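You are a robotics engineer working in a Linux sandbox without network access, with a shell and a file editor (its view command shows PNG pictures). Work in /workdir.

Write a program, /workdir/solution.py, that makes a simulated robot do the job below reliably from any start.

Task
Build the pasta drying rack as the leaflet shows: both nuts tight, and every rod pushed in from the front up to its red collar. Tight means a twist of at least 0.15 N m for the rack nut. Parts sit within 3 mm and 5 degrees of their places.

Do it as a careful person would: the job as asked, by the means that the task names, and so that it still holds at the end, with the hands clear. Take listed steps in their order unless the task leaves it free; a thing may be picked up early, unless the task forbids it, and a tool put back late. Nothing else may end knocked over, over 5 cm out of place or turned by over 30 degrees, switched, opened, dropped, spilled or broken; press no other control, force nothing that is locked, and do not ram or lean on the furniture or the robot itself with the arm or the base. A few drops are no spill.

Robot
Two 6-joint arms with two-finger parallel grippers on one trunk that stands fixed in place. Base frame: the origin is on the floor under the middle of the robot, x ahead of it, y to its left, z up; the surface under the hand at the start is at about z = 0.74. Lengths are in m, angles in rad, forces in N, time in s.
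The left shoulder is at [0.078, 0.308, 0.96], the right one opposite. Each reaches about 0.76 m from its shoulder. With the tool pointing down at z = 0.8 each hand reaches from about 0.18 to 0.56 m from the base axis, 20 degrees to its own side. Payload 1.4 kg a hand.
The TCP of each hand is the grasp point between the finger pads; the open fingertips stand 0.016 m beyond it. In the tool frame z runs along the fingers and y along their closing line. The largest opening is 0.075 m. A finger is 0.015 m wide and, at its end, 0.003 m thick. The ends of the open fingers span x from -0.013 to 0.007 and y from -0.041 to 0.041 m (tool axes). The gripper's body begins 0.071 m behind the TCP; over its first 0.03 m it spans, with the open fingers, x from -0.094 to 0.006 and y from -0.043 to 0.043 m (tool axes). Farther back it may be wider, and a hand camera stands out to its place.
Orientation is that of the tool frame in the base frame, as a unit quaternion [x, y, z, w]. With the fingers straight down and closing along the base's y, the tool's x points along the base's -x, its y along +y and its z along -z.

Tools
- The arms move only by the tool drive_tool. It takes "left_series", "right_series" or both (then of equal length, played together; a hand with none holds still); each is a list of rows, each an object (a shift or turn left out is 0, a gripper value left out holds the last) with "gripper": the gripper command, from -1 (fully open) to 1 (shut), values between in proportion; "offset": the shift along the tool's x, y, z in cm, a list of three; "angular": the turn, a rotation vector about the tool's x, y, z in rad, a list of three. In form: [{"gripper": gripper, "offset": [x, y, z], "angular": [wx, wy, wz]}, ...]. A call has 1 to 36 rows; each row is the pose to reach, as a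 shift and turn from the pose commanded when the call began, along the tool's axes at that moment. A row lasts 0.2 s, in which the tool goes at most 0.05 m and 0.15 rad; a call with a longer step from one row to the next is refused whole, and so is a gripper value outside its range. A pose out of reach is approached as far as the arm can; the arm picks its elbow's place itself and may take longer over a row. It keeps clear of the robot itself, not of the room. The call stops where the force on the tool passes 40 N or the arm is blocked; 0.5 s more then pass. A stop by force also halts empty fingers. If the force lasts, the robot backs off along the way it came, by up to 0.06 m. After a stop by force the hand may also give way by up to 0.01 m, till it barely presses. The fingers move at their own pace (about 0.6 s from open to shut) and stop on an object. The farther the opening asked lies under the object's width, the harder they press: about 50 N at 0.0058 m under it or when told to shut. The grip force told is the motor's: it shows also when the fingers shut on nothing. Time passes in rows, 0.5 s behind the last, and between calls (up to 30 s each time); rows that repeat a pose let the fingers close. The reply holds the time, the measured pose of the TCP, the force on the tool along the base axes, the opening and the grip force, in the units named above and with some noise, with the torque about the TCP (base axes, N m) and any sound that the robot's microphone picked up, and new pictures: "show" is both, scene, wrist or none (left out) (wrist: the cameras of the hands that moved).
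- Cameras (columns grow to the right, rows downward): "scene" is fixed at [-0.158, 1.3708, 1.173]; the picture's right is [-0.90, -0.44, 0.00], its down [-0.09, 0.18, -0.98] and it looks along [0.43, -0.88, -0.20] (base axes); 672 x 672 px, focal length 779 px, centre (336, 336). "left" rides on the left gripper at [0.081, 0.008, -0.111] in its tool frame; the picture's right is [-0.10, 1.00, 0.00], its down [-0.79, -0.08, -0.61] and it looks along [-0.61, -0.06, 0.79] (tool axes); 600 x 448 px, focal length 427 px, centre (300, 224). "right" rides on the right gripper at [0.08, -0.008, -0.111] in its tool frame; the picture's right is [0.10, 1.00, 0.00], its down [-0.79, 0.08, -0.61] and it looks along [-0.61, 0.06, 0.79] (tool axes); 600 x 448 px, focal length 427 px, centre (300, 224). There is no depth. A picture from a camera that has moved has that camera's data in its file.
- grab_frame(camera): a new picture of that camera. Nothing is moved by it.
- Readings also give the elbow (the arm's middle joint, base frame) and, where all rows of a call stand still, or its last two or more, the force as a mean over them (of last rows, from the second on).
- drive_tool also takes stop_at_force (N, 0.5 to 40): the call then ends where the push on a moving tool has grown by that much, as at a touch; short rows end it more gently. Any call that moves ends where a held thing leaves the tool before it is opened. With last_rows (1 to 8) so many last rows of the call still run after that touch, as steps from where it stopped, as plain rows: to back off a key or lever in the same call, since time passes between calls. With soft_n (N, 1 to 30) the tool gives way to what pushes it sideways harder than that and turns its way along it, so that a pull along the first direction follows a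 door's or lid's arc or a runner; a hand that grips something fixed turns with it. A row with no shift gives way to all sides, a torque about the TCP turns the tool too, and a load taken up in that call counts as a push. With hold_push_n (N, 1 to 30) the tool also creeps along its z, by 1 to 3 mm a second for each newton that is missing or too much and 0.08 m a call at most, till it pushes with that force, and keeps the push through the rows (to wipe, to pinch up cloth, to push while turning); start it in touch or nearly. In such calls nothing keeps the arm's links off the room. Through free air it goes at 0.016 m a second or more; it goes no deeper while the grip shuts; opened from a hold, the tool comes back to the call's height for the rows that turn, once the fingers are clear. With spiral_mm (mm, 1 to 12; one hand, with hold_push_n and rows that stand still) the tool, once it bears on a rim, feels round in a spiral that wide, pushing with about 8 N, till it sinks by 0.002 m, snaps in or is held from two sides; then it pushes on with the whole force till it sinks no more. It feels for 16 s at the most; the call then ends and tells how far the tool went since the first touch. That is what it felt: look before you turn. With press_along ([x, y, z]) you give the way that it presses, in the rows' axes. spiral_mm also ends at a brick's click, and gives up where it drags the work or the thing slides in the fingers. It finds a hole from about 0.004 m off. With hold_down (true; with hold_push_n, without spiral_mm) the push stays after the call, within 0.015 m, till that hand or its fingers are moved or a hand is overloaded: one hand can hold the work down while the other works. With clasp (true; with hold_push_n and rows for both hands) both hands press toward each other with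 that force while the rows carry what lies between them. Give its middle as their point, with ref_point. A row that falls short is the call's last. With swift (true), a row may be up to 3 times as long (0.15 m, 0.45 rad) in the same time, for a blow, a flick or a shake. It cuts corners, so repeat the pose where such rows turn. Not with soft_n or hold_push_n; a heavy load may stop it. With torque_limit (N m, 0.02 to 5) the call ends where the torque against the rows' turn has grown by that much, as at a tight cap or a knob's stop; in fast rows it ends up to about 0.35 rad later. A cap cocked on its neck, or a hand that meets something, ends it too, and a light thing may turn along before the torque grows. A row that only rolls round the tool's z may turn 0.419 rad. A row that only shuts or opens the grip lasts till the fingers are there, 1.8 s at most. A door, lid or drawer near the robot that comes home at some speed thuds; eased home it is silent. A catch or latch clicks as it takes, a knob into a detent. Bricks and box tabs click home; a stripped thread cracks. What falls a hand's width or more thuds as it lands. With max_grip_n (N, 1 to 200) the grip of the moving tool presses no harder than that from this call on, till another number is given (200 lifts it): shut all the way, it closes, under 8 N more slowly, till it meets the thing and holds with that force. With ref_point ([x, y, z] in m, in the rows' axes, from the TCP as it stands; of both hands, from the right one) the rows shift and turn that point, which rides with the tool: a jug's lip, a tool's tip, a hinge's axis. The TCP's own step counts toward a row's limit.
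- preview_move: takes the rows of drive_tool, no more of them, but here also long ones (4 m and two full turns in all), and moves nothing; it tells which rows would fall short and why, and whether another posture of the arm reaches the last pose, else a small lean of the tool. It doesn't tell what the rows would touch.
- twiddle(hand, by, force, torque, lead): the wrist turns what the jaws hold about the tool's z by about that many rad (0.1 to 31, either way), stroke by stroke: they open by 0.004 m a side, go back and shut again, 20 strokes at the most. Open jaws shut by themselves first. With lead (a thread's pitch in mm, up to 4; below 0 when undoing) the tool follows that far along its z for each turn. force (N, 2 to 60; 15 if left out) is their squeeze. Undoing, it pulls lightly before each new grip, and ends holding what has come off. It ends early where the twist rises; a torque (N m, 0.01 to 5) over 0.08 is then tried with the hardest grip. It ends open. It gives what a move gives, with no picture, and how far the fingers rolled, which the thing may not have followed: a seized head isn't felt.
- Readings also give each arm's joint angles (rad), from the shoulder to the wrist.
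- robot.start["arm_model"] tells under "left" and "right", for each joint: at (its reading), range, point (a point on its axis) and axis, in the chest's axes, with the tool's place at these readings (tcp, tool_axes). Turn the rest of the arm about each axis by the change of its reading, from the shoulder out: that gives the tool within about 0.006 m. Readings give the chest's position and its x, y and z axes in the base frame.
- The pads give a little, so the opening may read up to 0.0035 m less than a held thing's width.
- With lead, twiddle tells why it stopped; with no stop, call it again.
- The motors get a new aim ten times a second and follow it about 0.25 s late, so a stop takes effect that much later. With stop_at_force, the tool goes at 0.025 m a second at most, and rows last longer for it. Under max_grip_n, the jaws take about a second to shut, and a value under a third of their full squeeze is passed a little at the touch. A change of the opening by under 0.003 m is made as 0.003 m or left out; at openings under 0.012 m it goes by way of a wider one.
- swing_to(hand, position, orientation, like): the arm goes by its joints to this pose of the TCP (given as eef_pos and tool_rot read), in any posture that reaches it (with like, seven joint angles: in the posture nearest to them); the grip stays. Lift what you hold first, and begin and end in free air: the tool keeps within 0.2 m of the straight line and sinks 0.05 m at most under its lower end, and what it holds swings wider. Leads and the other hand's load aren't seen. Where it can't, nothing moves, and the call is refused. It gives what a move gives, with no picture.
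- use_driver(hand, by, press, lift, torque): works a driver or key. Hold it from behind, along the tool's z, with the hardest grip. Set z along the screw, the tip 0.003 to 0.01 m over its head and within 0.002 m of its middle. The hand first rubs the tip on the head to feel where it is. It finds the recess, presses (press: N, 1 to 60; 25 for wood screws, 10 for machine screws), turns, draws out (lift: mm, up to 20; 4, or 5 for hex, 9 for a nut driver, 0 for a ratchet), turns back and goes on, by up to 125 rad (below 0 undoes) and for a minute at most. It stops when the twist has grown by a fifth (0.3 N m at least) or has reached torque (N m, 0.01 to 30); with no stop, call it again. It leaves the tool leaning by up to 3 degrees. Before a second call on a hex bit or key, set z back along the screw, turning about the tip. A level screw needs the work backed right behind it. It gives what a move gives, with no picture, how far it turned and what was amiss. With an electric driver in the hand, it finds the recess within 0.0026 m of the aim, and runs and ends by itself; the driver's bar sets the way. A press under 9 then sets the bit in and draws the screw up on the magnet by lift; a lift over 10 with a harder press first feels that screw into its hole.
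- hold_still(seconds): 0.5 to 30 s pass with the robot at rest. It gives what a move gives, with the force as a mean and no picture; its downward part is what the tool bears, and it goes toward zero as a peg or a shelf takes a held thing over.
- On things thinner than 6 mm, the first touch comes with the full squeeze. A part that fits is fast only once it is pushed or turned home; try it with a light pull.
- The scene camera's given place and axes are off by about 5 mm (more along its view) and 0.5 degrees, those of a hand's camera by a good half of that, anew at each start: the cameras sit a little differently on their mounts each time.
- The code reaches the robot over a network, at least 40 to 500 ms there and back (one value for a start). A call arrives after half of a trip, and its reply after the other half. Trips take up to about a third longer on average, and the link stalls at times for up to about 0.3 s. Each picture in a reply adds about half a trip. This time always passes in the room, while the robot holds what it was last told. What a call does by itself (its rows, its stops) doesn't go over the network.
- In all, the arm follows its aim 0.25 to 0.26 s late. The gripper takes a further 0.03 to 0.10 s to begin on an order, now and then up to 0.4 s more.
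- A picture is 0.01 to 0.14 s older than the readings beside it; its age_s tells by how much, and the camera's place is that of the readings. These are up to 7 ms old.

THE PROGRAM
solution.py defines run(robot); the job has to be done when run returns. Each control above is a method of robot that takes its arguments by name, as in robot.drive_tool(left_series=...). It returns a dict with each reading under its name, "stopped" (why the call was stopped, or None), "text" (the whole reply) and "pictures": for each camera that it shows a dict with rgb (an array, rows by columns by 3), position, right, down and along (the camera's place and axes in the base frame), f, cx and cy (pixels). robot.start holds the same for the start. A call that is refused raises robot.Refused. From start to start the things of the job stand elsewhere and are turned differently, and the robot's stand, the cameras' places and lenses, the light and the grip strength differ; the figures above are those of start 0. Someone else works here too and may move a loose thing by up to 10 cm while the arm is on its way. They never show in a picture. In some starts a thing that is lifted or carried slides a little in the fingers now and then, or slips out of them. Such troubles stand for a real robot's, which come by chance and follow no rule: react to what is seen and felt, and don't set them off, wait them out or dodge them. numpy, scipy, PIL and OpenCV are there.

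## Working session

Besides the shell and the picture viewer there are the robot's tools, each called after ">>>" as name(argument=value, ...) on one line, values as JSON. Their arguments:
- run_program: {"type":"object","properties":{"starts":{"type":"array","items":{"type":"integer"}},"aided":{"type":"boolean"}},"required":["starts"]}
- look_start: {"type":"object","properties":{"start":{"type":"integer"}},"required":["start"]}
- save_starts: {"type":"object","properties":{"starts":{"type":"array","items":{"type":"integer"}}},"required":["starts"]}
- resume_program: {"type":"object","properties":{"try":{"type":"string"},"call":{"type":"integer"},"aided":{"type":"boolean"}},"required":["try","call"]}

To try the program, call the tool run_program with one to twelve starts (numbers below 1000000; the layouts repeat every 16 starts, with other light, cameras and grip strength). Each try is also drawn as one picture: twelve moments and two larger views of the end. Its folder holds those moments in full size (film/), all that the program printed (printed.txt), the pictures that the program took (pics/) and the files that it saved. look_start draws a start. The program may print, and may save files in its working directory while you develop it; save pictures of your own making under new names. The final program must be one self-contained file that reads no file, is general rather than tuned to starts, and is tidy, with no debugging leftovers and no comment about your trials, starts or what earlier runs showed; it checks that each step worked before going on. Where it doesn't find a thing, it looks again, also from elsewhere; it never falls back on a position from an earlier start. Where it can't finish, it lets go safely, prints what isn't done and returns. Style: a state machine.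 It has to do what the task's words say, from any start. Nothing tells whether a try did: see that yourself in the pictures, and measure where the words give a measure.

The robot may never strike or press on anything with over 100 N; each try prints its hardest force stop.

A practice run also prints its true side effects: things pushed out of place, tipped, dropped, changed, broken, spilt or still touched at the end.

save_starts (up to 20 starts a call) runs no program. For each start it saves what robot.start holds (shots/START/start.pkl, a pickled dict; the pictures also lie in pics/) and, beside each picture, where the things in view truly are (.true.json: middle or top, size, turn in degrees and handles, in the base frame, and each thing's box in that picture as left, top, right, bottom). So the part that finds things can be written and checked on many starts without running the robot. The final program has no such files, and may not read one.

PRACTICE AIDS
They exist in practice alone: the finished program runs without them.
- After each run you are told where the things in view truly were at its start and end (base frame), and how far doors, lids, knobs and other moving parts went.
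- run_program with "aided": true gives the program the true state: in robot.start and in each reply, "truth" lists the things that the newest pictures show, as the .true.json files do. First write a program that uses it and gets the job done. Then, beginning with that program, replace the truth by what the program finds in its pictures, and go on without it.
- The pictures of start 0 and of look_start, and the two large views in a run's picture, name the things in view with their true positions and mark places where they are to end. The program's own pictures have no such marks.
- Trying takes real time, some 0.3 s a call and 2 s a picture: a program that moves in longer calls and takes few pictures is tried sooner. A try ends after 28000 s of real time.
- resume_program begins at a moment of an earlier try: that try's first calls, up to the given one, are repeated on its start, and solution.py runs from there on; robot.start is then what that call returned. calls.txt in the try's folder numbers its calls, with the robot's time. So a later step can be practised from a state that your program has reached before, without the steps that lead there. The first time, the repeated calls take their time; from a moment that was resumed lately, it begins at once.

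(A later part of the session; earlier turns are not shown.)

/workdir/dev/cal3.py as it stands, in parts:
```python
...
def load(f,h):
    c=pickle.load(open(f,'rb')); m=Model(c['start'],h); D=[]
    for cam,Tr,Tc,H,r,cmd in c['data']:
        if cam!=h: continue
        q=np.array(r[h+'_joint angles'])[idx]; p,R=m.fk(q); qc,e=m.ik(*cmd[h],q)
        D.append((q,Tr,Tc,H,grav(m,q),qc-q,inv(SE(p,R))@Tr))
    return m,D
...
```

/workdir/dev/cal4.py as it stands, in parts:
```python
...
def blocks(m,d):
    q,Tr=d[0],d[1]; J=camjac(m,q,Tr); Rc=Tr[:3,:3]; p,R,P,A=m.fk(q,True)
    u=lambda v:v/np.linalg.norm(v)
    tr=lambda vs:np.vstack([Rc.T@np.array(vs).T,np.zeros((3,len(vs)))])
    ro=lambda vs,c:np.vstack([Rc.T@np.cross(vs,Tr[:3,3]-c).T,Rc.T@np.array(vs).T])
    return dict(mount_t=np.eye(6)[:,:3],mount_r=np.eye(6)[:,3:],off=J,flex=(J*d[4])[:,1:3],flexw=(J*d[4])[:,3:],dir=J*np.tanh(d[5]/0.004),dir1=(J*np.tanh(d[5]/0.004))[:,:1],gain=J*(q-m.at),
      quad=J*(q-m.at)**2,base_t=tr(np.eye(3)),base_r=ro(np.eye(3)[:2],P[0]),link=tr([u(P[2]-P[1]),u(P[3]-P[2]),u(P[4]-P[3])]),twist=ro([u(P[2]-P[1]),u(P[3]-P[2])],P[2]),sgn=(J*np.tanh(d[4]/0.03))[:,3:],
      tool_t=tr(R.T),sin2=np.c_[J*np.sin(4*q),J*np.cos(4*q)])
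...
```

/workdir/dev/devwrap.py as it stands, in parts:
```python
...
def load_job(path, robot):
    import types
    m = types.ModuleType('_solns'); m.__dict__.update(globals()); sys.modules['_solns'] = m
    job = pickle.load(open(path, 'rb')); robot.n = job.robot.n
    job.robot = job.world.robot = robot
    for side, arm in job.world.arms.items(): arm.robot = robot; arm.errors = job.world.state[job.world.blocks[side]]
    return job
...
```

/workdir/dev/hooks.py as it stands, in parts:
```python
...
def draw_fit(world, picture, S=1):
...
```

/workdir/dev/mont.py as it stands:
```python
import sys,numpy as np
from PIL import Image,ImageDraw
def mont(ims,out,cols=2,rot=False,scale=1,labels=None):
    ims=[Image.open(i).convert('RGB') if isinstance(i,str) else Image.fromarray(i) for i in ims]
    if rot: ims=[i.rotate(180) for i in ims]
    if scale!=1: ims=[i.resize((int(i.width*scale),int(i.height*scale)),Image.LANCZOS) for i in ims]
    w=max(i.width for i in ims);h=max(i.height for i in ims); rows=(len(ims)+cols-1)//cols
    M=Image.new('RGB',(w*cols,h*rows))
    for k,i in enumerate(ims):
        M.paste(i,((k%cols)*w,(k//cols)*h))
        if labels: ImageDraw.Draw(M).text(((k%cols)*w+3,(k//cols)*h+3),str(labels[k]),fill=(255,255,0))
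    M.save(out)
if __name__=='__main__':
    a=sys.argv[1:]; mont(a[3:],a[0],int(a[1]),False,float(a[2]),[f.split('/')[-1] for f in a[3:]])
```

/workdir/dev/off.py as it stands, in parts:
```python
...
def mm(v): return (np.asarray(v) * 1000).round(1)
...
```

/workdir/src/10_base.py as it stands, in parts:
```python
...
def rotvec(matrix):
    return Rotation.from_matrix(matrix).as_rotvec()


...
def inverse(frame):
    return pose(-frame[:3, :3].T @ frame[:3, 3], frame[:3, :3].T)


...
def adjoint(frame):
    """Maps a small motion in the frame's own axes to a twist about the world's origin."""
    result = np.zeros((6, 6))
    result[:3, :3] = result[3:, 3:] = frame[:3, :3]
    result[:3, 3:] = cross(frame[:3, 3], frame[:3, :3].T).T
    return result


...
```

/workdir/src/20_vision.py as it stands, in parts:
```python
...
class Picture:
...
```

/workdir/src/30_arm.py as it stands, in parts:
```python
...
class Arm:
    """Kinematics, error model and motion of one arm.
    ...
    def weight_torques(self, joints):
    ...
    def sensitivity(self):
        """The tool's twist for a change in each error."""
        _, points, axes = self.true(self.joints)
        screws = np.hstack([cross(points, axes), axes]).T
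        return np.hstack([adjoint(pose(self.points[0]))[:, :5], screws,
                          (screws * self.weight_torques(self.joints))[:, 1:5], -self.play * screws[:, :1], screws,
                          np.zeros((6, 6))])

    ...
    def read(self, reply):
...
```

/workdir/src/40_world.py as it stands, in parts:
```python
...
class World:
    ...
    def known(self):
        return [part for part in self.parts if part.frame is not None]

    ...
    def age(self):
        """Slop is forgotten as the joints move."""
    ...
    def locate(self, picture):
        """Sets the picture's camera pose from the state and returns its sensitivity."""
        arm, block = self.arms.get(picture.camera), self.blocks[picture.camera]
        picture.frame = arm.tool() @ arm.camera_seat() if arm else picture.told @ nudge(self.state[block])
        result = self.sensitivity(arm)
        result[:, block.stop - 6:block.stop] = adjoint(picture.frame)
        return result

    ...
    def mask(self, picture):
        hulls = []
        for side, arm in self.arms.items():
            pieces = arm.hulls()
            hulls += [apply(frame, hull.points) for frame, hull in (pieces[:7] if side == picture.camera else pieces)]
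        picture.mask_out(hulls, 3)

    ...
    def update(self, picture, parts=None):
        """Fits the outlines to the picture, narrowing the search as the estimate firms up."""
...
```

>>> resume_program(try="005_start0", call=42, aided=true)

```text
start 0: the program ran to its end; ended at 151 s after 18 calls; force stops 0; side effects: rack post0 is still touched; picture: runs/006_start0/film.png
truly, at the start (base frame, m): rack base middle [0.381, -0.014, 0.754], turned 89.0 degrees; rack post middle [0.501, 0.163, 0.87], turned -69.0 degrees; rack post middle [0.567, -0.005, 0.87], turned -69.0 degrees; rack beam middle [0.259, 0.018, 0.752], turned -95.0 degrees; drying rod middle [0.492, 0.373, 0.759], turned -105.0 degrees; drying rod middle [0.483, 0.339, 0.759], turned -105.0 degrees; drying rod middle [0.475, 0.308, 0.759], turned -105.0 degrees; drying rod middle [0.466, 0.276, 0.759], turned -105.0 degrees; drying rod middle [0.433, -0.31, 0.759], turned -105.0 degrees; drying rod middle [0.425, -0.342, 0.759], turned -105.0 degrees; drying rod middle [0.416, -0.374, 0.759], turned -105.0 degrees; drying rod middle [0.407, -0.406, 0.759], turned -105.0 degrees; drying rod middle [0.398, -0.439, 0.759], turned -105.0 degrees; rack nut middle [0.253, 0.316, 0.75], turned -93.0 degrees; rod cradle middle [0.479, 0.324, 0.75], turned -105.0 degrees; rod cradle middle [0.416, -0.374, 0.75], turned -105.0 degrees
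truly, at the end (base frame, m): rack base middle [0.381, -0.014, 0.754], turned 89.0 degrees; rack post middle [0.378, 0.173, 0.906], turned -90.0 degrees; rack post middle [0.567, -0.005, 0.87], turned -68.0 degrees; rack beam middle [0.259, 0.018, 0.752], turned -95.0 degrees; drying rod middle [0.492, 0.373, 0.759], turned -105.0 degrees; drying rod middle [0.483, 0.339, 0.759], turned -105.0 degrees; drying rod middle [0.475, 0.308, 0.759], turned -105.0 degrees; drying rod middle [0.466, 0.276, 0.759], turned -105.0 degrees; drying rod middle [0.433, -0.31, 0.759], turned -105.0 degrees; drying rod middle [0.425, -0.342, 0.759], turned -105.0 degrees; drying rod middle [0.416, -0.374, 0.759], turned -105.0 degrees; drying rod middle [0.407, -0.406, 0.759], turned -105.0 degrees; drying rod middle [0.398, -0.439, 0.759], turned -105.0 degrees; rack nut middle [0.253, 0.316, 0.75], turned -93.0 degrees; post rest middle [0.534, 0.079, 0.753], turned -68.0 degrees; rod cradle middle [0.479, 0.324, 0.75], turned -105.0 degrees
```

```bash
cd /workdir/runs/006_start0 && cut -c1-220 dbg.txt | head -50; ls fit pics; python3 ../../dev/mont.py m.png 3 1 fit/002.jpg fit/004.jpg fit/006.jpg fit/007.jpg fit/008.jpg fit/009.jpg
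```

```text
yaw 21.3
  pic 1 c44 left jump [-0.1 -0.1 -0.2] [ 0.    0.02 -0.01] 0.1s post:5/46 rod:9/9,14/14,19/19
  pic 2 c48 left jump [ 1.   0.6 -0.6] [ 0.03  0.13 -0.  ] 0.2s post:48/52 rod:15/15,19/20,9/9,22/25
 c48 left tcp [513.  162.4 933.5] lag [  4.8 -11.8   7.   -0.9   4.2   6.1] F [ 3.7 -0.5  0.2] T [-0.01  0.   -0.02] open 60.0
closed c49 left tcp [512.6 162.6 933.5] lag [ 3.8 -7.7 -0.1  4.7  3.5  5.8] F [ 6.2 -2.3  1.4] T [0.04 0.06 0.01] open 25.5
  pic 3 c50 left jump [ 0. -0. -0.] [-0.01  0.01  0.  ] 0.4s post:25/28 rod:15/15,19/19,9/9,22/25
lifted c51 left tcp [510.5 163.2 987. ] lag [ -1.3   3.1 -21.6   7.2   1.1  -0.8] F [-4.4  1.6 -3.6] T [ 0.   -0.06  0.02] open 25.5
  pic 4 c52 left jump [ 0.1 -0.1  0. ] [-0.02 -0.05 -0.02] 0.1s post:26/28 rod:9/9
  pic 5 c53 scene jump [-0.   0.3  0.6] [0.01 0.03 0.  ] 0.4s base:144/160 beam:58/132 rest:79/82 post:44/49,49/92 nut:13/15,1/22 rod:56/98,62/97,68/97,49/96,72/97,24/59,47/58,21/58,40/58
   T {'name': 'rack post', 'centre': [0.499, 0.164, 0.924], 'yaw': -68.0, 'tilt': 1, 'foot_top_z': [0.801, 1.046]}
   T {'name': 'rack post', 'centre': [0.567, -0.005, 0.87], 'yaw': -68.0, 'tilt': 0, 'foot_top_z': [0.748, 0.992]}
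   T {'name': 'post rest', 'centre': [0.534, 0.079, 0.753], 'yaw': -68.0, 'tilt': 0, 'foot_top_z': [0.74, 0.766]}
above c54 left tcp [393.1 170.4 970.6] lag [  1.3 -20.4  12.6 -22.   -6.5 -12. ] F [ 4.8 -1.7  0.9] T [0.06 0.05 0.07] open 25.5
watch (0, -10, 0.04)
  pic 6 c56 right jump [-0.1 -1.9  1.9] [ 0.13 -0.12  0.02] 0.4s base:3/62 beam:18/25 rest:1/23 post:16/45 nut:5/22,0/12 rod:18/38,16/34,14/78,2/32
  pic 7 c57 left jump [ 0.4 -0.2 -0. ] [-0.01 -0.04  0.01] 0.2s rest:54/54 post:92/93,28/28 rod:28/28,30/30,25/28,28/30
  pic 8 c58 scene jump [0.5 0.  0.2] [-0.    0.03 -0.01] 0.4s base:111/127 beam:58/132 rest:93/93 post:94/95,78/92 nut:13/15,1/22 rod:41/57,62/97,64/97,53/96,74/97,9/18,15/18,9/15,16/21
   T {'name': 'rack post', 'centre': [0.378, 0.173, 0.906], 'yaw': -90.0, 'tilt': 2, 'foot_top_z': [0.784, 1.029]}
   T {'name': 'rack post', 'centre': [0.567, -0.005, 0.87], 'yaw': -68.0, 'tilt': 0, 'foot_top_z': [0.748, 0.992]}
   T {'name': 'post rest', 'centre': [0.534, 0.079, 0.753], 'yaw': -68.0, 'tilt': 0, 'foot_top_z': [0.74, 0.766]}
watch (0, -10, 0.04)
  pic 9 c60 right jump [0.  0.1 0.5] [ 0.07 -0.08  0.05] 0.3s base:13/68 beam:3/42 rest:4/17 post:18/41 nut:3/22,0/12 rod:16/38,19/41,18/69,0/41
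doubt [ 0.3  0.5  0.3  2.8  3.6 15. ]
real s 28 calls 60
fit:
001.jpg
002.jpg
003.jpg
004.jpg
005.jpg
006.jpg
007.jpg
008.jpg
009.jpg

pics:
054_scene.json
054_scene.png
056_left.json
056_left.png
061_left.json
061_left.png
063_left.json
063_left.png
066_left.json
066_left.png
067_scene.json
067_scene.png
071_right.json
071_right.png
072_left.json
072_left.png
073_scene.json
073_scene.png
075_right.json
075_right.png
```

View /workdir/runs/006_start0/m.png

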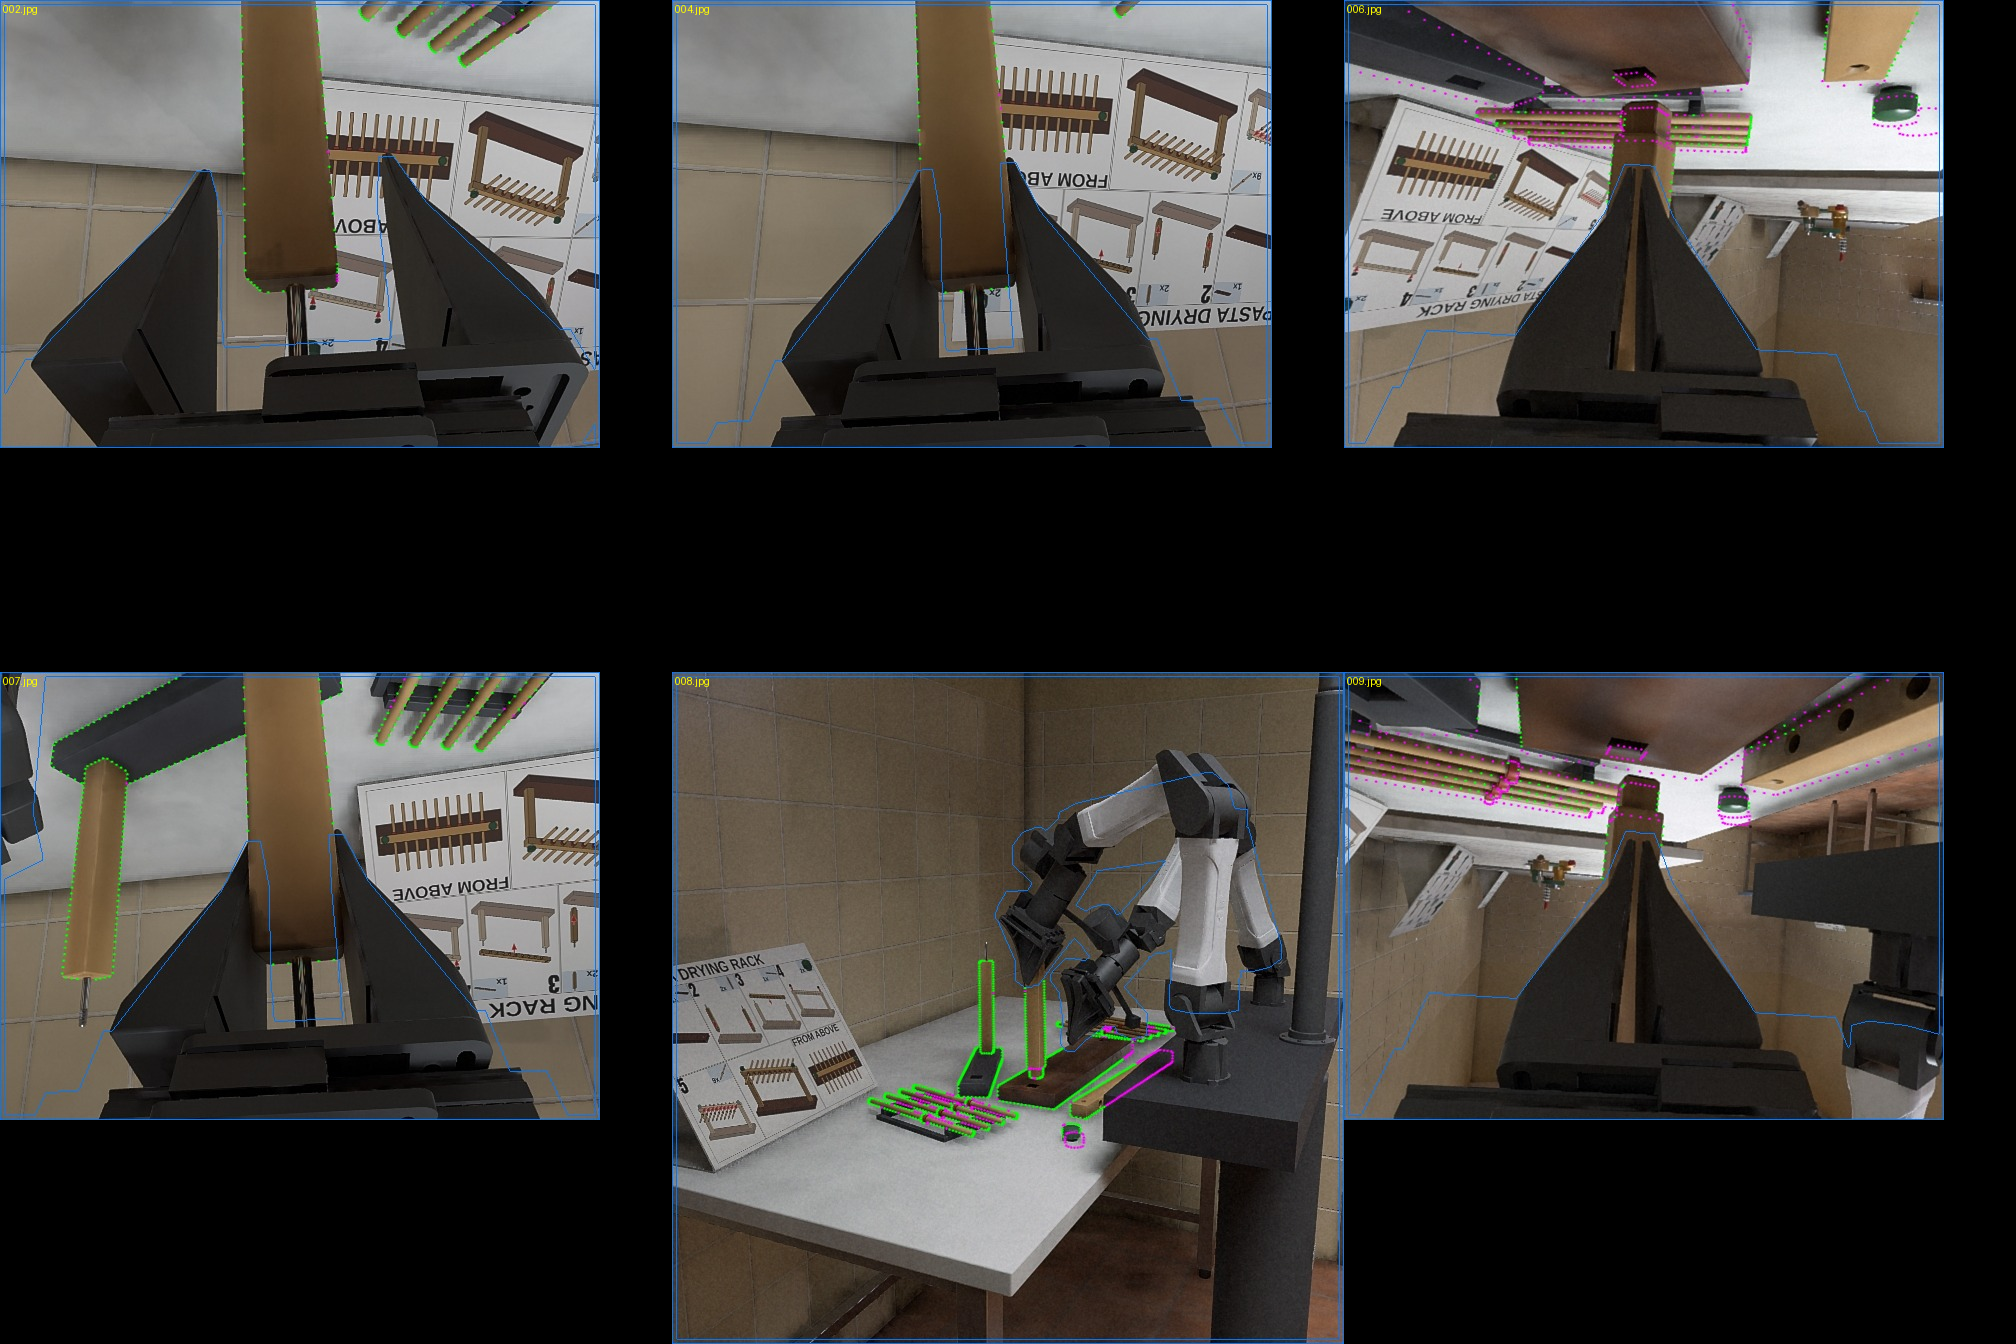

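```bash
cd /workdir/runs/006_start0 && python3 -c "
import cv2,numpy as np
a=cv2.imread('pics/071_right.png')[40:200,220:380];b=cv2.imread('pics/075_right.png')[40:200,220:380]
im=np.hstack([cv2.resize(x[::-1,::-1],None,fx=4,fy=4,interpolation=cv2.INTER_CUBIC) for x in (a,b)])
cv2.imwrite('z.png',(255*(im/255.)**0.6).astype(np.uint8))"; grep -E "^(left|right)|pic" ../005_start0/dbg.txt | cut -c1-200; cat ../../dev/cal3.py | head -50; cat ../../dev/o3.txt | head -30
```

```text
  pic 1 c7 scene jump [-2.9  5.4  3.5] [-0.08 -0.6  -0.07] 0.0s base:142/160
  pic 2 c7 left jump [-1.9 -6.5  7.3] [ 0.74 -4.17  1.11] 0.1s base:142/188
  pic 3 c7 right jump [ 0.3 -1.6  3.8] [2.14 0.79 0.53] 0.1s base:144/182
  pic 4 c9 left jump [ 0.7 -2.3 -3.2] [-0.55  0.01 -0.13] 0.1s base:128/139
  pic 5 c11 left jump [-0.   0.5  0. ] [ 0.    0.16 -0.06] 0.1s base:61/62
  pic 6 c13 left jump [ 0.5 -0.4  0.2] [ 0.13 -0.08  0.14] 0.0s base:29/49
  pic 7 c16 right jump [ 1.7  2.7 -2.8] [-1.22 -0.22  0.21] 0.1s base:113/151
  pic 8 c18 right jump [ 0.2 -0.6 -1.1] [-0.27  0.28  0.19] 0.1s base:60/64
  pic 9 c20 right jump [1.1 1.4 0.8] [-0.05 -0.   -0.12] 0.0s base:63/92
  pic 10 c22 scene jump [-0.8  1.8  0.6] [ 0.02 -0.06 -0.  ] 0.0s base:143/160
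  pic 11 c24 left jump [3.2 0.2 0.2] [0.17 0.39 0.15] 0.5s base:66/88 beam:115/121 rest:78/80 post:52/52,53/53
  pic 12 c26 left jump [ 1.8 -1.1 -1.8] [-0.32 -0.19 -0.12] 0.3s base:88/136 beam:43/45 rest:53/56 post:71/82,84/84 rod:87/97,80/98,79/99,82/99,72/99
  pic 13 c28 left jump [ 2.5  1.3 -0.1] [-0.   -0.19 -0.1 ] 0.3s nut:10/10,0/5 rod:77/79,95/97,62/64,94/96
  pic 14 c30 left jump [ 0.6  0.4 -0.3] [-0.08  0.11  0.01] 0.4s base:55/65 beam:24/24 rest:57/57 post:58/59 nut:13/15,0/4 rod:48/57,16/16,63/81,13/14
  pic 15 c33 right jump [ 2.3 -0.9  0.3] [ 0.03  0.41 -0.  ] 0.2s base:72/85 beam:88/111 rest:45/53 post:56/59
  pic 16 c35 right jump [ 1.7 -0.5 -1.3] [ 0.22 -0.16  0.27] 0.2s base:85/126 beam:85/85 rest:72/81 post:78/79,43/48 nut:9/12 rod:44/75,43/76,64/85,48/78
  pic 17 c37 right jump [ 0.  -1.2 -0.3] [-0.29 -0.22 -0.09] 0.3s base:1/14 rod:93/98,95/98,69/75,85/88,16/16
  pic 18 c39 right jump [-0.5 -1.8 -0.6] [0.28 0.01 0.09] 0.1s base:69/76 beam:8/9 rest:19/25 post:14/15 rod:64/69,56/61,42/54,30/37,95/98
  pic 19 c41 scene jump [ 2.9 -5.3  2. ] [ 0.03  0.21 -0.01] 0.4s base:140/160 beam:59/132 rest:69/74 post:58/59,64/95 nut:6/15,1/22 rod:57/98,59/97,73/97,62/96,72/97,24/59,45/58,21/58,39/58
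  pic 20 c42 scene jump [0.2 0.1 1.1] [0.01 0.07 0.01] 0.4s base:143/160 beam:59/132 rest:69/74 post:58/59,64/95 nut:9/15,1/22 rod:55/98,64/97,74/97,59/96,74/97,23/59,46/58,21/58,40/58
left [ -5.4  -3.4   0.5   4.6 -10.5   1.3   0.1 -21.4 -42.8  11.4  14.7   0.5   0.1   6.6  14.5   2.8  -0.    0.1   0.    0.    0.2   0.4   0.8   1.9  -0.9   1.   -2.5  -3.3]
right [ 17.3  -2.9  -1.9  -6.6 -19.9 -14.8  26.2 -18.3  41.8 -42.2 -22.7   0.7   0.1   7.7  12.5   3.3  -0.    0.   -0.    0.   -0.   -0.4   2.2  -2.3  -4.9 -13.8   2.9   0. ]
import pickle,sys
from vis import *
from kin import Model
from scipy.optimize import least_squares
np.set_printoptions(precision=1,suppress=True,linewidth=190)
idx=[0,1,3,4,5,6]
def grav(m,q):
    p,R,P,A=m.fk(q,True)
    pts=[(1,(P[1]+P[2])/2,1.3),(2,(P[2]+P[3])/2,1.0),(3,P[4],0.45),(4,P[5],0.4),(5,p+R@[-0.04,0,-0.085],0.7)]
    return np.array([sum(np.cross(c-P[i],[0,0,-9.81*w])@A[i] for k,c,w in pts if k>=i) for i in range(6)])
def load(f,h):
    c=pickle.load(open(f,'rb')); m=Model(c['start'],h); D=[]
    for cam,Tr,Tc,H,r,cmd in c['data']:
        if cam!=h: continue
        q=np.array(r[h+'_joint angles'])[idx]; p,R=m.fk(q); qc,e=m.ik(*cmd[h],q)
        D.append((q,Tr,Tc,H,grav(m,q),qc-q,inv(SE(p,R))@Tr))
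    return m,D
def camjac(m,q,Tr):
    p,R,P,A=m.fk(q,True); Rc=Tr[:3,:3]
    return np.vstack([Rc.T@np.cross(A,Tr[:3,3]-P).T,Rc.T@A.T])
if __name__=='__main__':
  for f in sys.argv[1:]:
    for h in('left','right'):
        m,D=load(f,h)
        print(f,h,'mount',np.mean([d[6][:3,3] for d in D],0)*1000,np.std([d[6][:3,3] for d in D],0)*1000)
        for name,feat in [('off',lambda d:np.zeros((6,0))),('flex',lambda d:np.diag(d[4])[:,1:5]),('flex+dir',lambda d:np.c_[np.diag(d[4])[:,1:5],np.diag(np.tanh(d[5]/0.004))]),('flex+sgn',lambda d:np.c_[np.diag(d[4])[:,1:5],np.diag(np.tanh(d[4]/0.05))[:,1:]])]:
            A=[];b=[];W=[]
            for d in D:
                E=inv(d[1])@d[2]; e=np.r_[E[:3,3],logR(E[:3,:3])]; J=camjac(m,d[0],d[1])
                A.append(np.c_[np.eye(6),J,J@feat(d)]); b.append(e)
                W.append(np.linalg.inv(np.linalg.inv(d[3]+np.eye(6))*4+J@J.T*0.002**2))
            n=A[0].shape[1]; pr=np.diag(1/np.r_[[0.002]*3+[0.004]*3+[0.05]*(n-6)]**2)
            x=np.linalg.solve(sum(a.T@w@a for a,w in zip(A,W))+pr,sum(a.T@w@e for a,w,e in zip(A,W,b)))
            r=np.array([e-a@x for a,e in zip(A,b)]); chi=np.array([e@w@e for e,w in zip(r,W)])
            print('  ',name,'mount',x[:6]*1000,'off',x[6:12]*1000,'rest',x[12:]*1000,'res',1.48*np.median(abs(r),0)*1000,'chi',np.median(chi).round(1))
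('rack base', 0) 6250 2851 px med/mad -0.15 0.1 mm -0.14
('rack base', 1) 932 742 px med/mad 0.04 0.35 mm 0.03
('rack base', 2) 908 818 px med/mad 0.09 0.35 mm 0.07
('rack post', 0) 4303 902 px med/mad -0.34 0.23 mm -0.31
('rack beam', 0) 4121 2784 px med/mad -0.16 0.19 mm -0.12
('drying rod', 0) 11871 5052 px med/mad -0.08 0.21 mm -0.09
('drying rod', 1) 1775 916 px med/mad -0.02 0.22 mm -0.02
('post rest', 0) 3634 2077 px med/mad -0.26 0.17 mm -0.27
('rack nut', 0) 199 97 px med/mad -0.24 0.61 mm -0.31
rack base [ 0.06  0.09 -0.07] [-0.  -0.  -0.2] [-0. -0. -0.]
rack post [-0.49  0.06  1.41] [0.   0.   0.03] [-0. -0. -0.]
rack post [ 0.05 -0.06  1.14] [-0.    0.    0.01] [-0. -0. -0.]
rack beam [-0.09 -0.47 -0.05] [0.   0.   0.29] [-0. -0. -0.]
drying rod [-0.29  0.03 -0.01] [-0.   -0.22  0.  ] [-0.05 -0.08 -0.  ]
drying rod [-0.19 -0.04 -0.06] [-0.01 -0.18 -0.  ] [-0.03 -0.04 -0.  ]
drying rod [-0.2  -0.01 -0.05] [-0.01 -0.16 -0.  ] [-0.03 -0.06 -0.  ]
drying rod [-0.14 -0.03 -0.07] [-0.01 -0.17  0.  ] [-0.04 -0.04 -0.  ]
drying rod [ 0.41 -0.01 -0.14] [-0.    0.22 -0.  ] [-0.03 -0.03 -0.  ]
drying rod [ 0.21  0.03 -0.19] [-0.01  0.21  0.  ] [-0.03 -0.04 -0.  ]
drying rod [0.08 0.04 0.01] [-0.01  0.2   0.  ] [-0.03 -0.02 -0.  ]
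drying rod [ 0.2  -0.12 -0.12] [-0.    0.17 -0.  ] [-0.04 -0.02 -0.  ]
drying rod [0.06 0.   0.  ] [-0.    0.11  0.  ] [-0.01 -0.06 -0.  ]
rack nut [ 0.   -0.03 -0.  ] [ 0. -0.  0.] [-0.01 -0.01 -0.  ]
rack nut [-0.01 -0.02 -0.  ] [ 0.  0. -0.] [-0.01 -0.03 -0.  ]
post rest [-0.05  0.84  0.12] [-0.   -0.    0.24] [-0. -0. -0.]
[219. 261. 156. 119. 224. 221. 323. 317. 197. 216. 182. 140. 199. 265. 224. 337. 143. 160. 281.  94. 128. 119. 203. 166. 204. 192. 160. 227. 213. 313. 199. 177. 223.
 174. 109. 170. 299. 252. 252. 192. 225. 204. 177.  92. 192. 285. 196. 372. 124. 322. 213. 261.]
```

View /workdir/runs/006_start0/z.png

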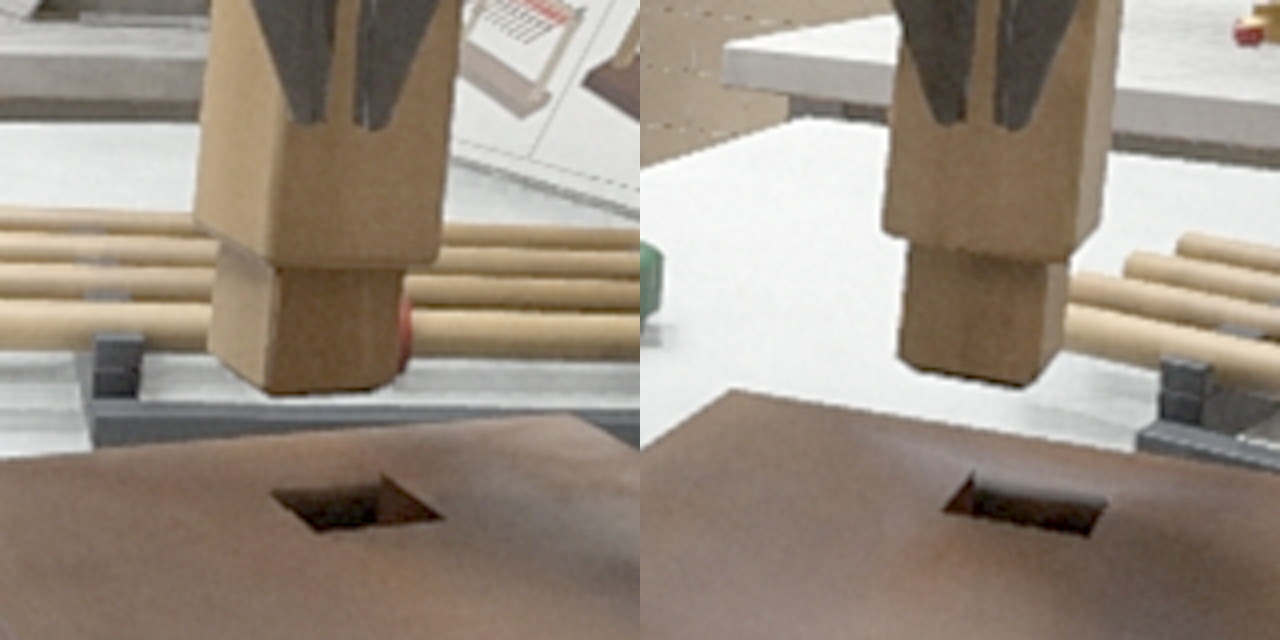

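```bash
cd /workdir && cat > dev/rep.py <<'EOF'
"""offline replay helpers"""
exec(open('/workdir/dev/off.py').read())
_src = open('/workdir/dev/devwrap.py').read().split("_run = globals")[0]; exec(_src)
exec(open('/workdir/dev/hooks.py').read().split('def _upd')[0])
def dbg(*a): print(*a)
class NoRobot: n = 0
def pic_of(log, i):
    for c, p in log[i][2]['pictures'].items(): return Picture(c, dict(p, rgb=cv2.imdecode(p['rgb'], 1)))
def regrab(w, log, i):
    for name, kw, rep in log[:i][::-1]:
        if 'left_eef_pos' in rep:
            for a in w.arms.values(): a.read(rep)
            break
    p = pic_of(log, i); w.age(); w.locate(p); w.mask(p); return p
def counts(w): return ' '.join('%s:%d/%d' % (p.kind, p.matched, p.expected) for p in w.known() if p.expected)
EOF
cat > dev/an5.py <<'EOF'
exec(open('/workdir/dev/rep.py').read())
log = pickle.load(open('/workdir/runs/006_start0/log.pkl', 'rb'))
for i in (14, 18):
    job = load_job('/workdir/runs/005_start0/c42.job', NoRobot()); w = job.world; R = job.arms[1]
    p = regrab(w, log, i); b = w.blocks['right']
    print('joints', R.joints, 'grav', R.weight_torques(R.joints))
    S = adjoint(inverse(p.frame)) @ (w.locate(p) - w.sensitivity(job.base)); print('cam sd', mm(np.sqrt(np.diag(S @ w.cover @ S.T))))
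    idx = np.arange(len(w.state))[b][Arm.SLOP]; w.cover[idx, idx] += 0.015 ** 2
    f0 = p.frame.copy(); w.update(p, [job.base, job.beam, job.rest] + job.rods); print(counts(w))
    d = inverse(f0) @ p.frame; print('cam jump', mm(d[:3, 3]), mm(rotvec(d[:3, :3])), 'slop', mm(R.errors[Arm.SLOP]), 'sd', mm(np.sqrt(np.diag(w.cover)[idx])))
    cv2.imwrite('/tmp/f%d.png' % i, draw_fit(w, p)[..., ::-1])
log5 = pickle.load(open('/workdir/runs/005_start0/log.pkl', 'rb'))
for i in (7, 16, 18, 20, 33, 35, 37, 39):
    regrab(w, log5, i); print(i, R.joints, 'grav', R.weight_torques(R.joints))
EOF
python3 dev/an5.py; python3 dev/mont.py /tmp/m.png 2 1 /tmp/f14.png /tmp/f18.png
```

```text
joints [ 0.9716  0.4243  2.1179 -0.3546  1.5292 -0.014 ] grav [ 0.      8.7586  5.3476  1.5714  0.0166 -0.0006]
cam sd [1.  1.2 2.2 3.5 2.2 2.7]
base:44/61 beam:24/25 rest:12/19 post:58/59 post:64/95 nut:9/15 nut:1/22 rod:11/51 rod:13/50 rod:35/86 rod:31/49
cam jump [-1.4  3.5 -1.8] [-6.6  3.1 -3.1] slop [ -2.2 -13.2   4.6   2.4  -3.   -5.1] sd [3.3 6.1 7.9 6.2 4.9 3.1]
joints [ 0.7023  0.6663  1.6479  0.2161  0.846  -0.801 ] grav [ 0.     10.6459  5.5244  1.0803  0.3664  0.0007]
cam sd [1.2 1.6 1.8 3.3 2.5 4.3]
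base:57/66 beam:25/41 rest:2/10 post:58/59 post:64/95 nut:9/15 nut:1/22 rod:9/35 rod:8/35 rod:22/68 rod:24/34
cam jump [0.8 4.5 2.6] [-6.2 10.7 -4.5] slop [  5.7 -11.4   1.    6.6  -5.4  -3.6] sd [3.6 5.4 7.5 6.2 4.2 5. ]
7 [ 0.0389 -0.238   2.0095  1.2172  1.4743 -0.5599] grav [ 0.      3.5407  5.4958  0.4272  0.0522 -0.    ]
16 [0.57   0.0489 1.8152 1.1783 1.6396 0.3998] grav [ 0.      5.7993  5.3951  0.3296 -0.0373  0.0006]
18 [ 0.6609 -0.1147  1.8933  1.0861  1.9511  0.9761] grav [ 0.      4.7607  5.7103  0.6404 -0.2289 -0.0008]
20 [0.4619 0.2135 1.8591 1.2996 1.5768 0.1188] grav [ 0.      6.3824  4.6278 -0.2724 -0.001   0.0009]
33 [ 0.3894 -0.1193  2.0718  1.0331  1.4658 -0.8149] grav [0.     4.4712 5.459  0.437  0.0528 0.0011]
35 [ 0.4854 -0.3666  2.0192  0.9158  1.6137 -0.466 ] grav [ 0.      3.1511  6.123   1.114  -0.0354  0.0073]
37 [-0.3891  0.1239  1.9354  1.2196  1.6561  0.319 ] grav [ 0.      5.8388  4.8157 -0.1015 -0.0504  0.0034]
39 [-0.3608 -0.0276  1.8578  1.2813  1.6075 -0.3581] grav [ 0.      5.046   5.2757  0.204  -0.035   0.0012]
```

```bash
cd /workdir && python3 -c "
import cv2,numpy as np
im=np.vstack([cv2.resize(cv2.imread('/tmp/f%d.png'%i)[:180][::-1,::-1],None,fx=2.5,fy=2.5,interpolation=cv2.INTER_CUBIC) for i in (14,18)])
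cv2.imwrite('/tmp/m.png',im)"; cat dev/e2.py
```

```text
def run(robot):
    x=X(robot); t0=time.time()
    T=robot.start['truth']; b=[t for t in T if t['name']=='rack base'][0]['centre']
    px=min(t['centre'][0] for t in T if t['name']=='rack post')
    rng=np.random.default_rng(5)
    x.move('right',[0.25,-0.45,0.98],toolR(0,0),quiet=True); x.move('left',[0.25,0.45,0.98],toolR(0,0),quiet=True)
    for h,sg in(('left',1),('right',-1)):
        for k in range(26):
            for _ in range(200):
                yaw=rng.uniform(-70,25)*sg; pitch=rng.uniform(-15,35); roll=rng.uniform(-25,25)
                R=toolR(yaw,pitch,roll); look=R@np.array([-0.5,0,0.87])
                tgt=np.array([b[0]+rng.uniform(-0.05,0.03),b[1]+sg*rng.uniform(0.0,0.2),0.76])
                cam=tgt-look*rng.uniform(0.25,0.45); p=cam-R@np.array([0.08,0,-0.111])
                if p[2]<0.84 or p[2]>1.0 or p[0]>px-0.14 or p[0]<0.22 or cam[2]<0.9 or cam[0]<0.17: continue
                d=x.cmd[h][1].T@(p-x.cmd[h][0])*100; a=logR(x.cmd[h][1].T@R)
                pv=robot.preview_move(**{h+'_series':[{'offset':d.tolist(),'angular':a.tolist()}]})
                if k==0: print(pv['text'],[q for q in pv])
                if 'short' in pv['text'] and 'none' not in pv['text'].lower() and 'no row' not in pv['text'].lower(): print(pv['text'][:200]); continue
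                break
            x.move(h,p,R,g=[1,-1][k%4==0],hold=3,show='wrist',quiet=True)
        print('real',time.time()-t0,x.last['clock'])
        x.move(h,[0.33,0.2*sg,0.95],toolR(0,30),hold=3)
        for ax in range(3):
            for d in [2]*5+[-2]*10+[2]*5:
                e=np.zeros(3); e[ax]=d/1000
                x.move(h,x.cmd[h][0]+e,hold=1,name='step',quiet=True)
        x.move(h,[0.25,0.45*sg,0.98],toolR(0,0),g=-1,quiet=True)
        print('real',time.time()-t0,x.last['clock'])
    x.save()
```

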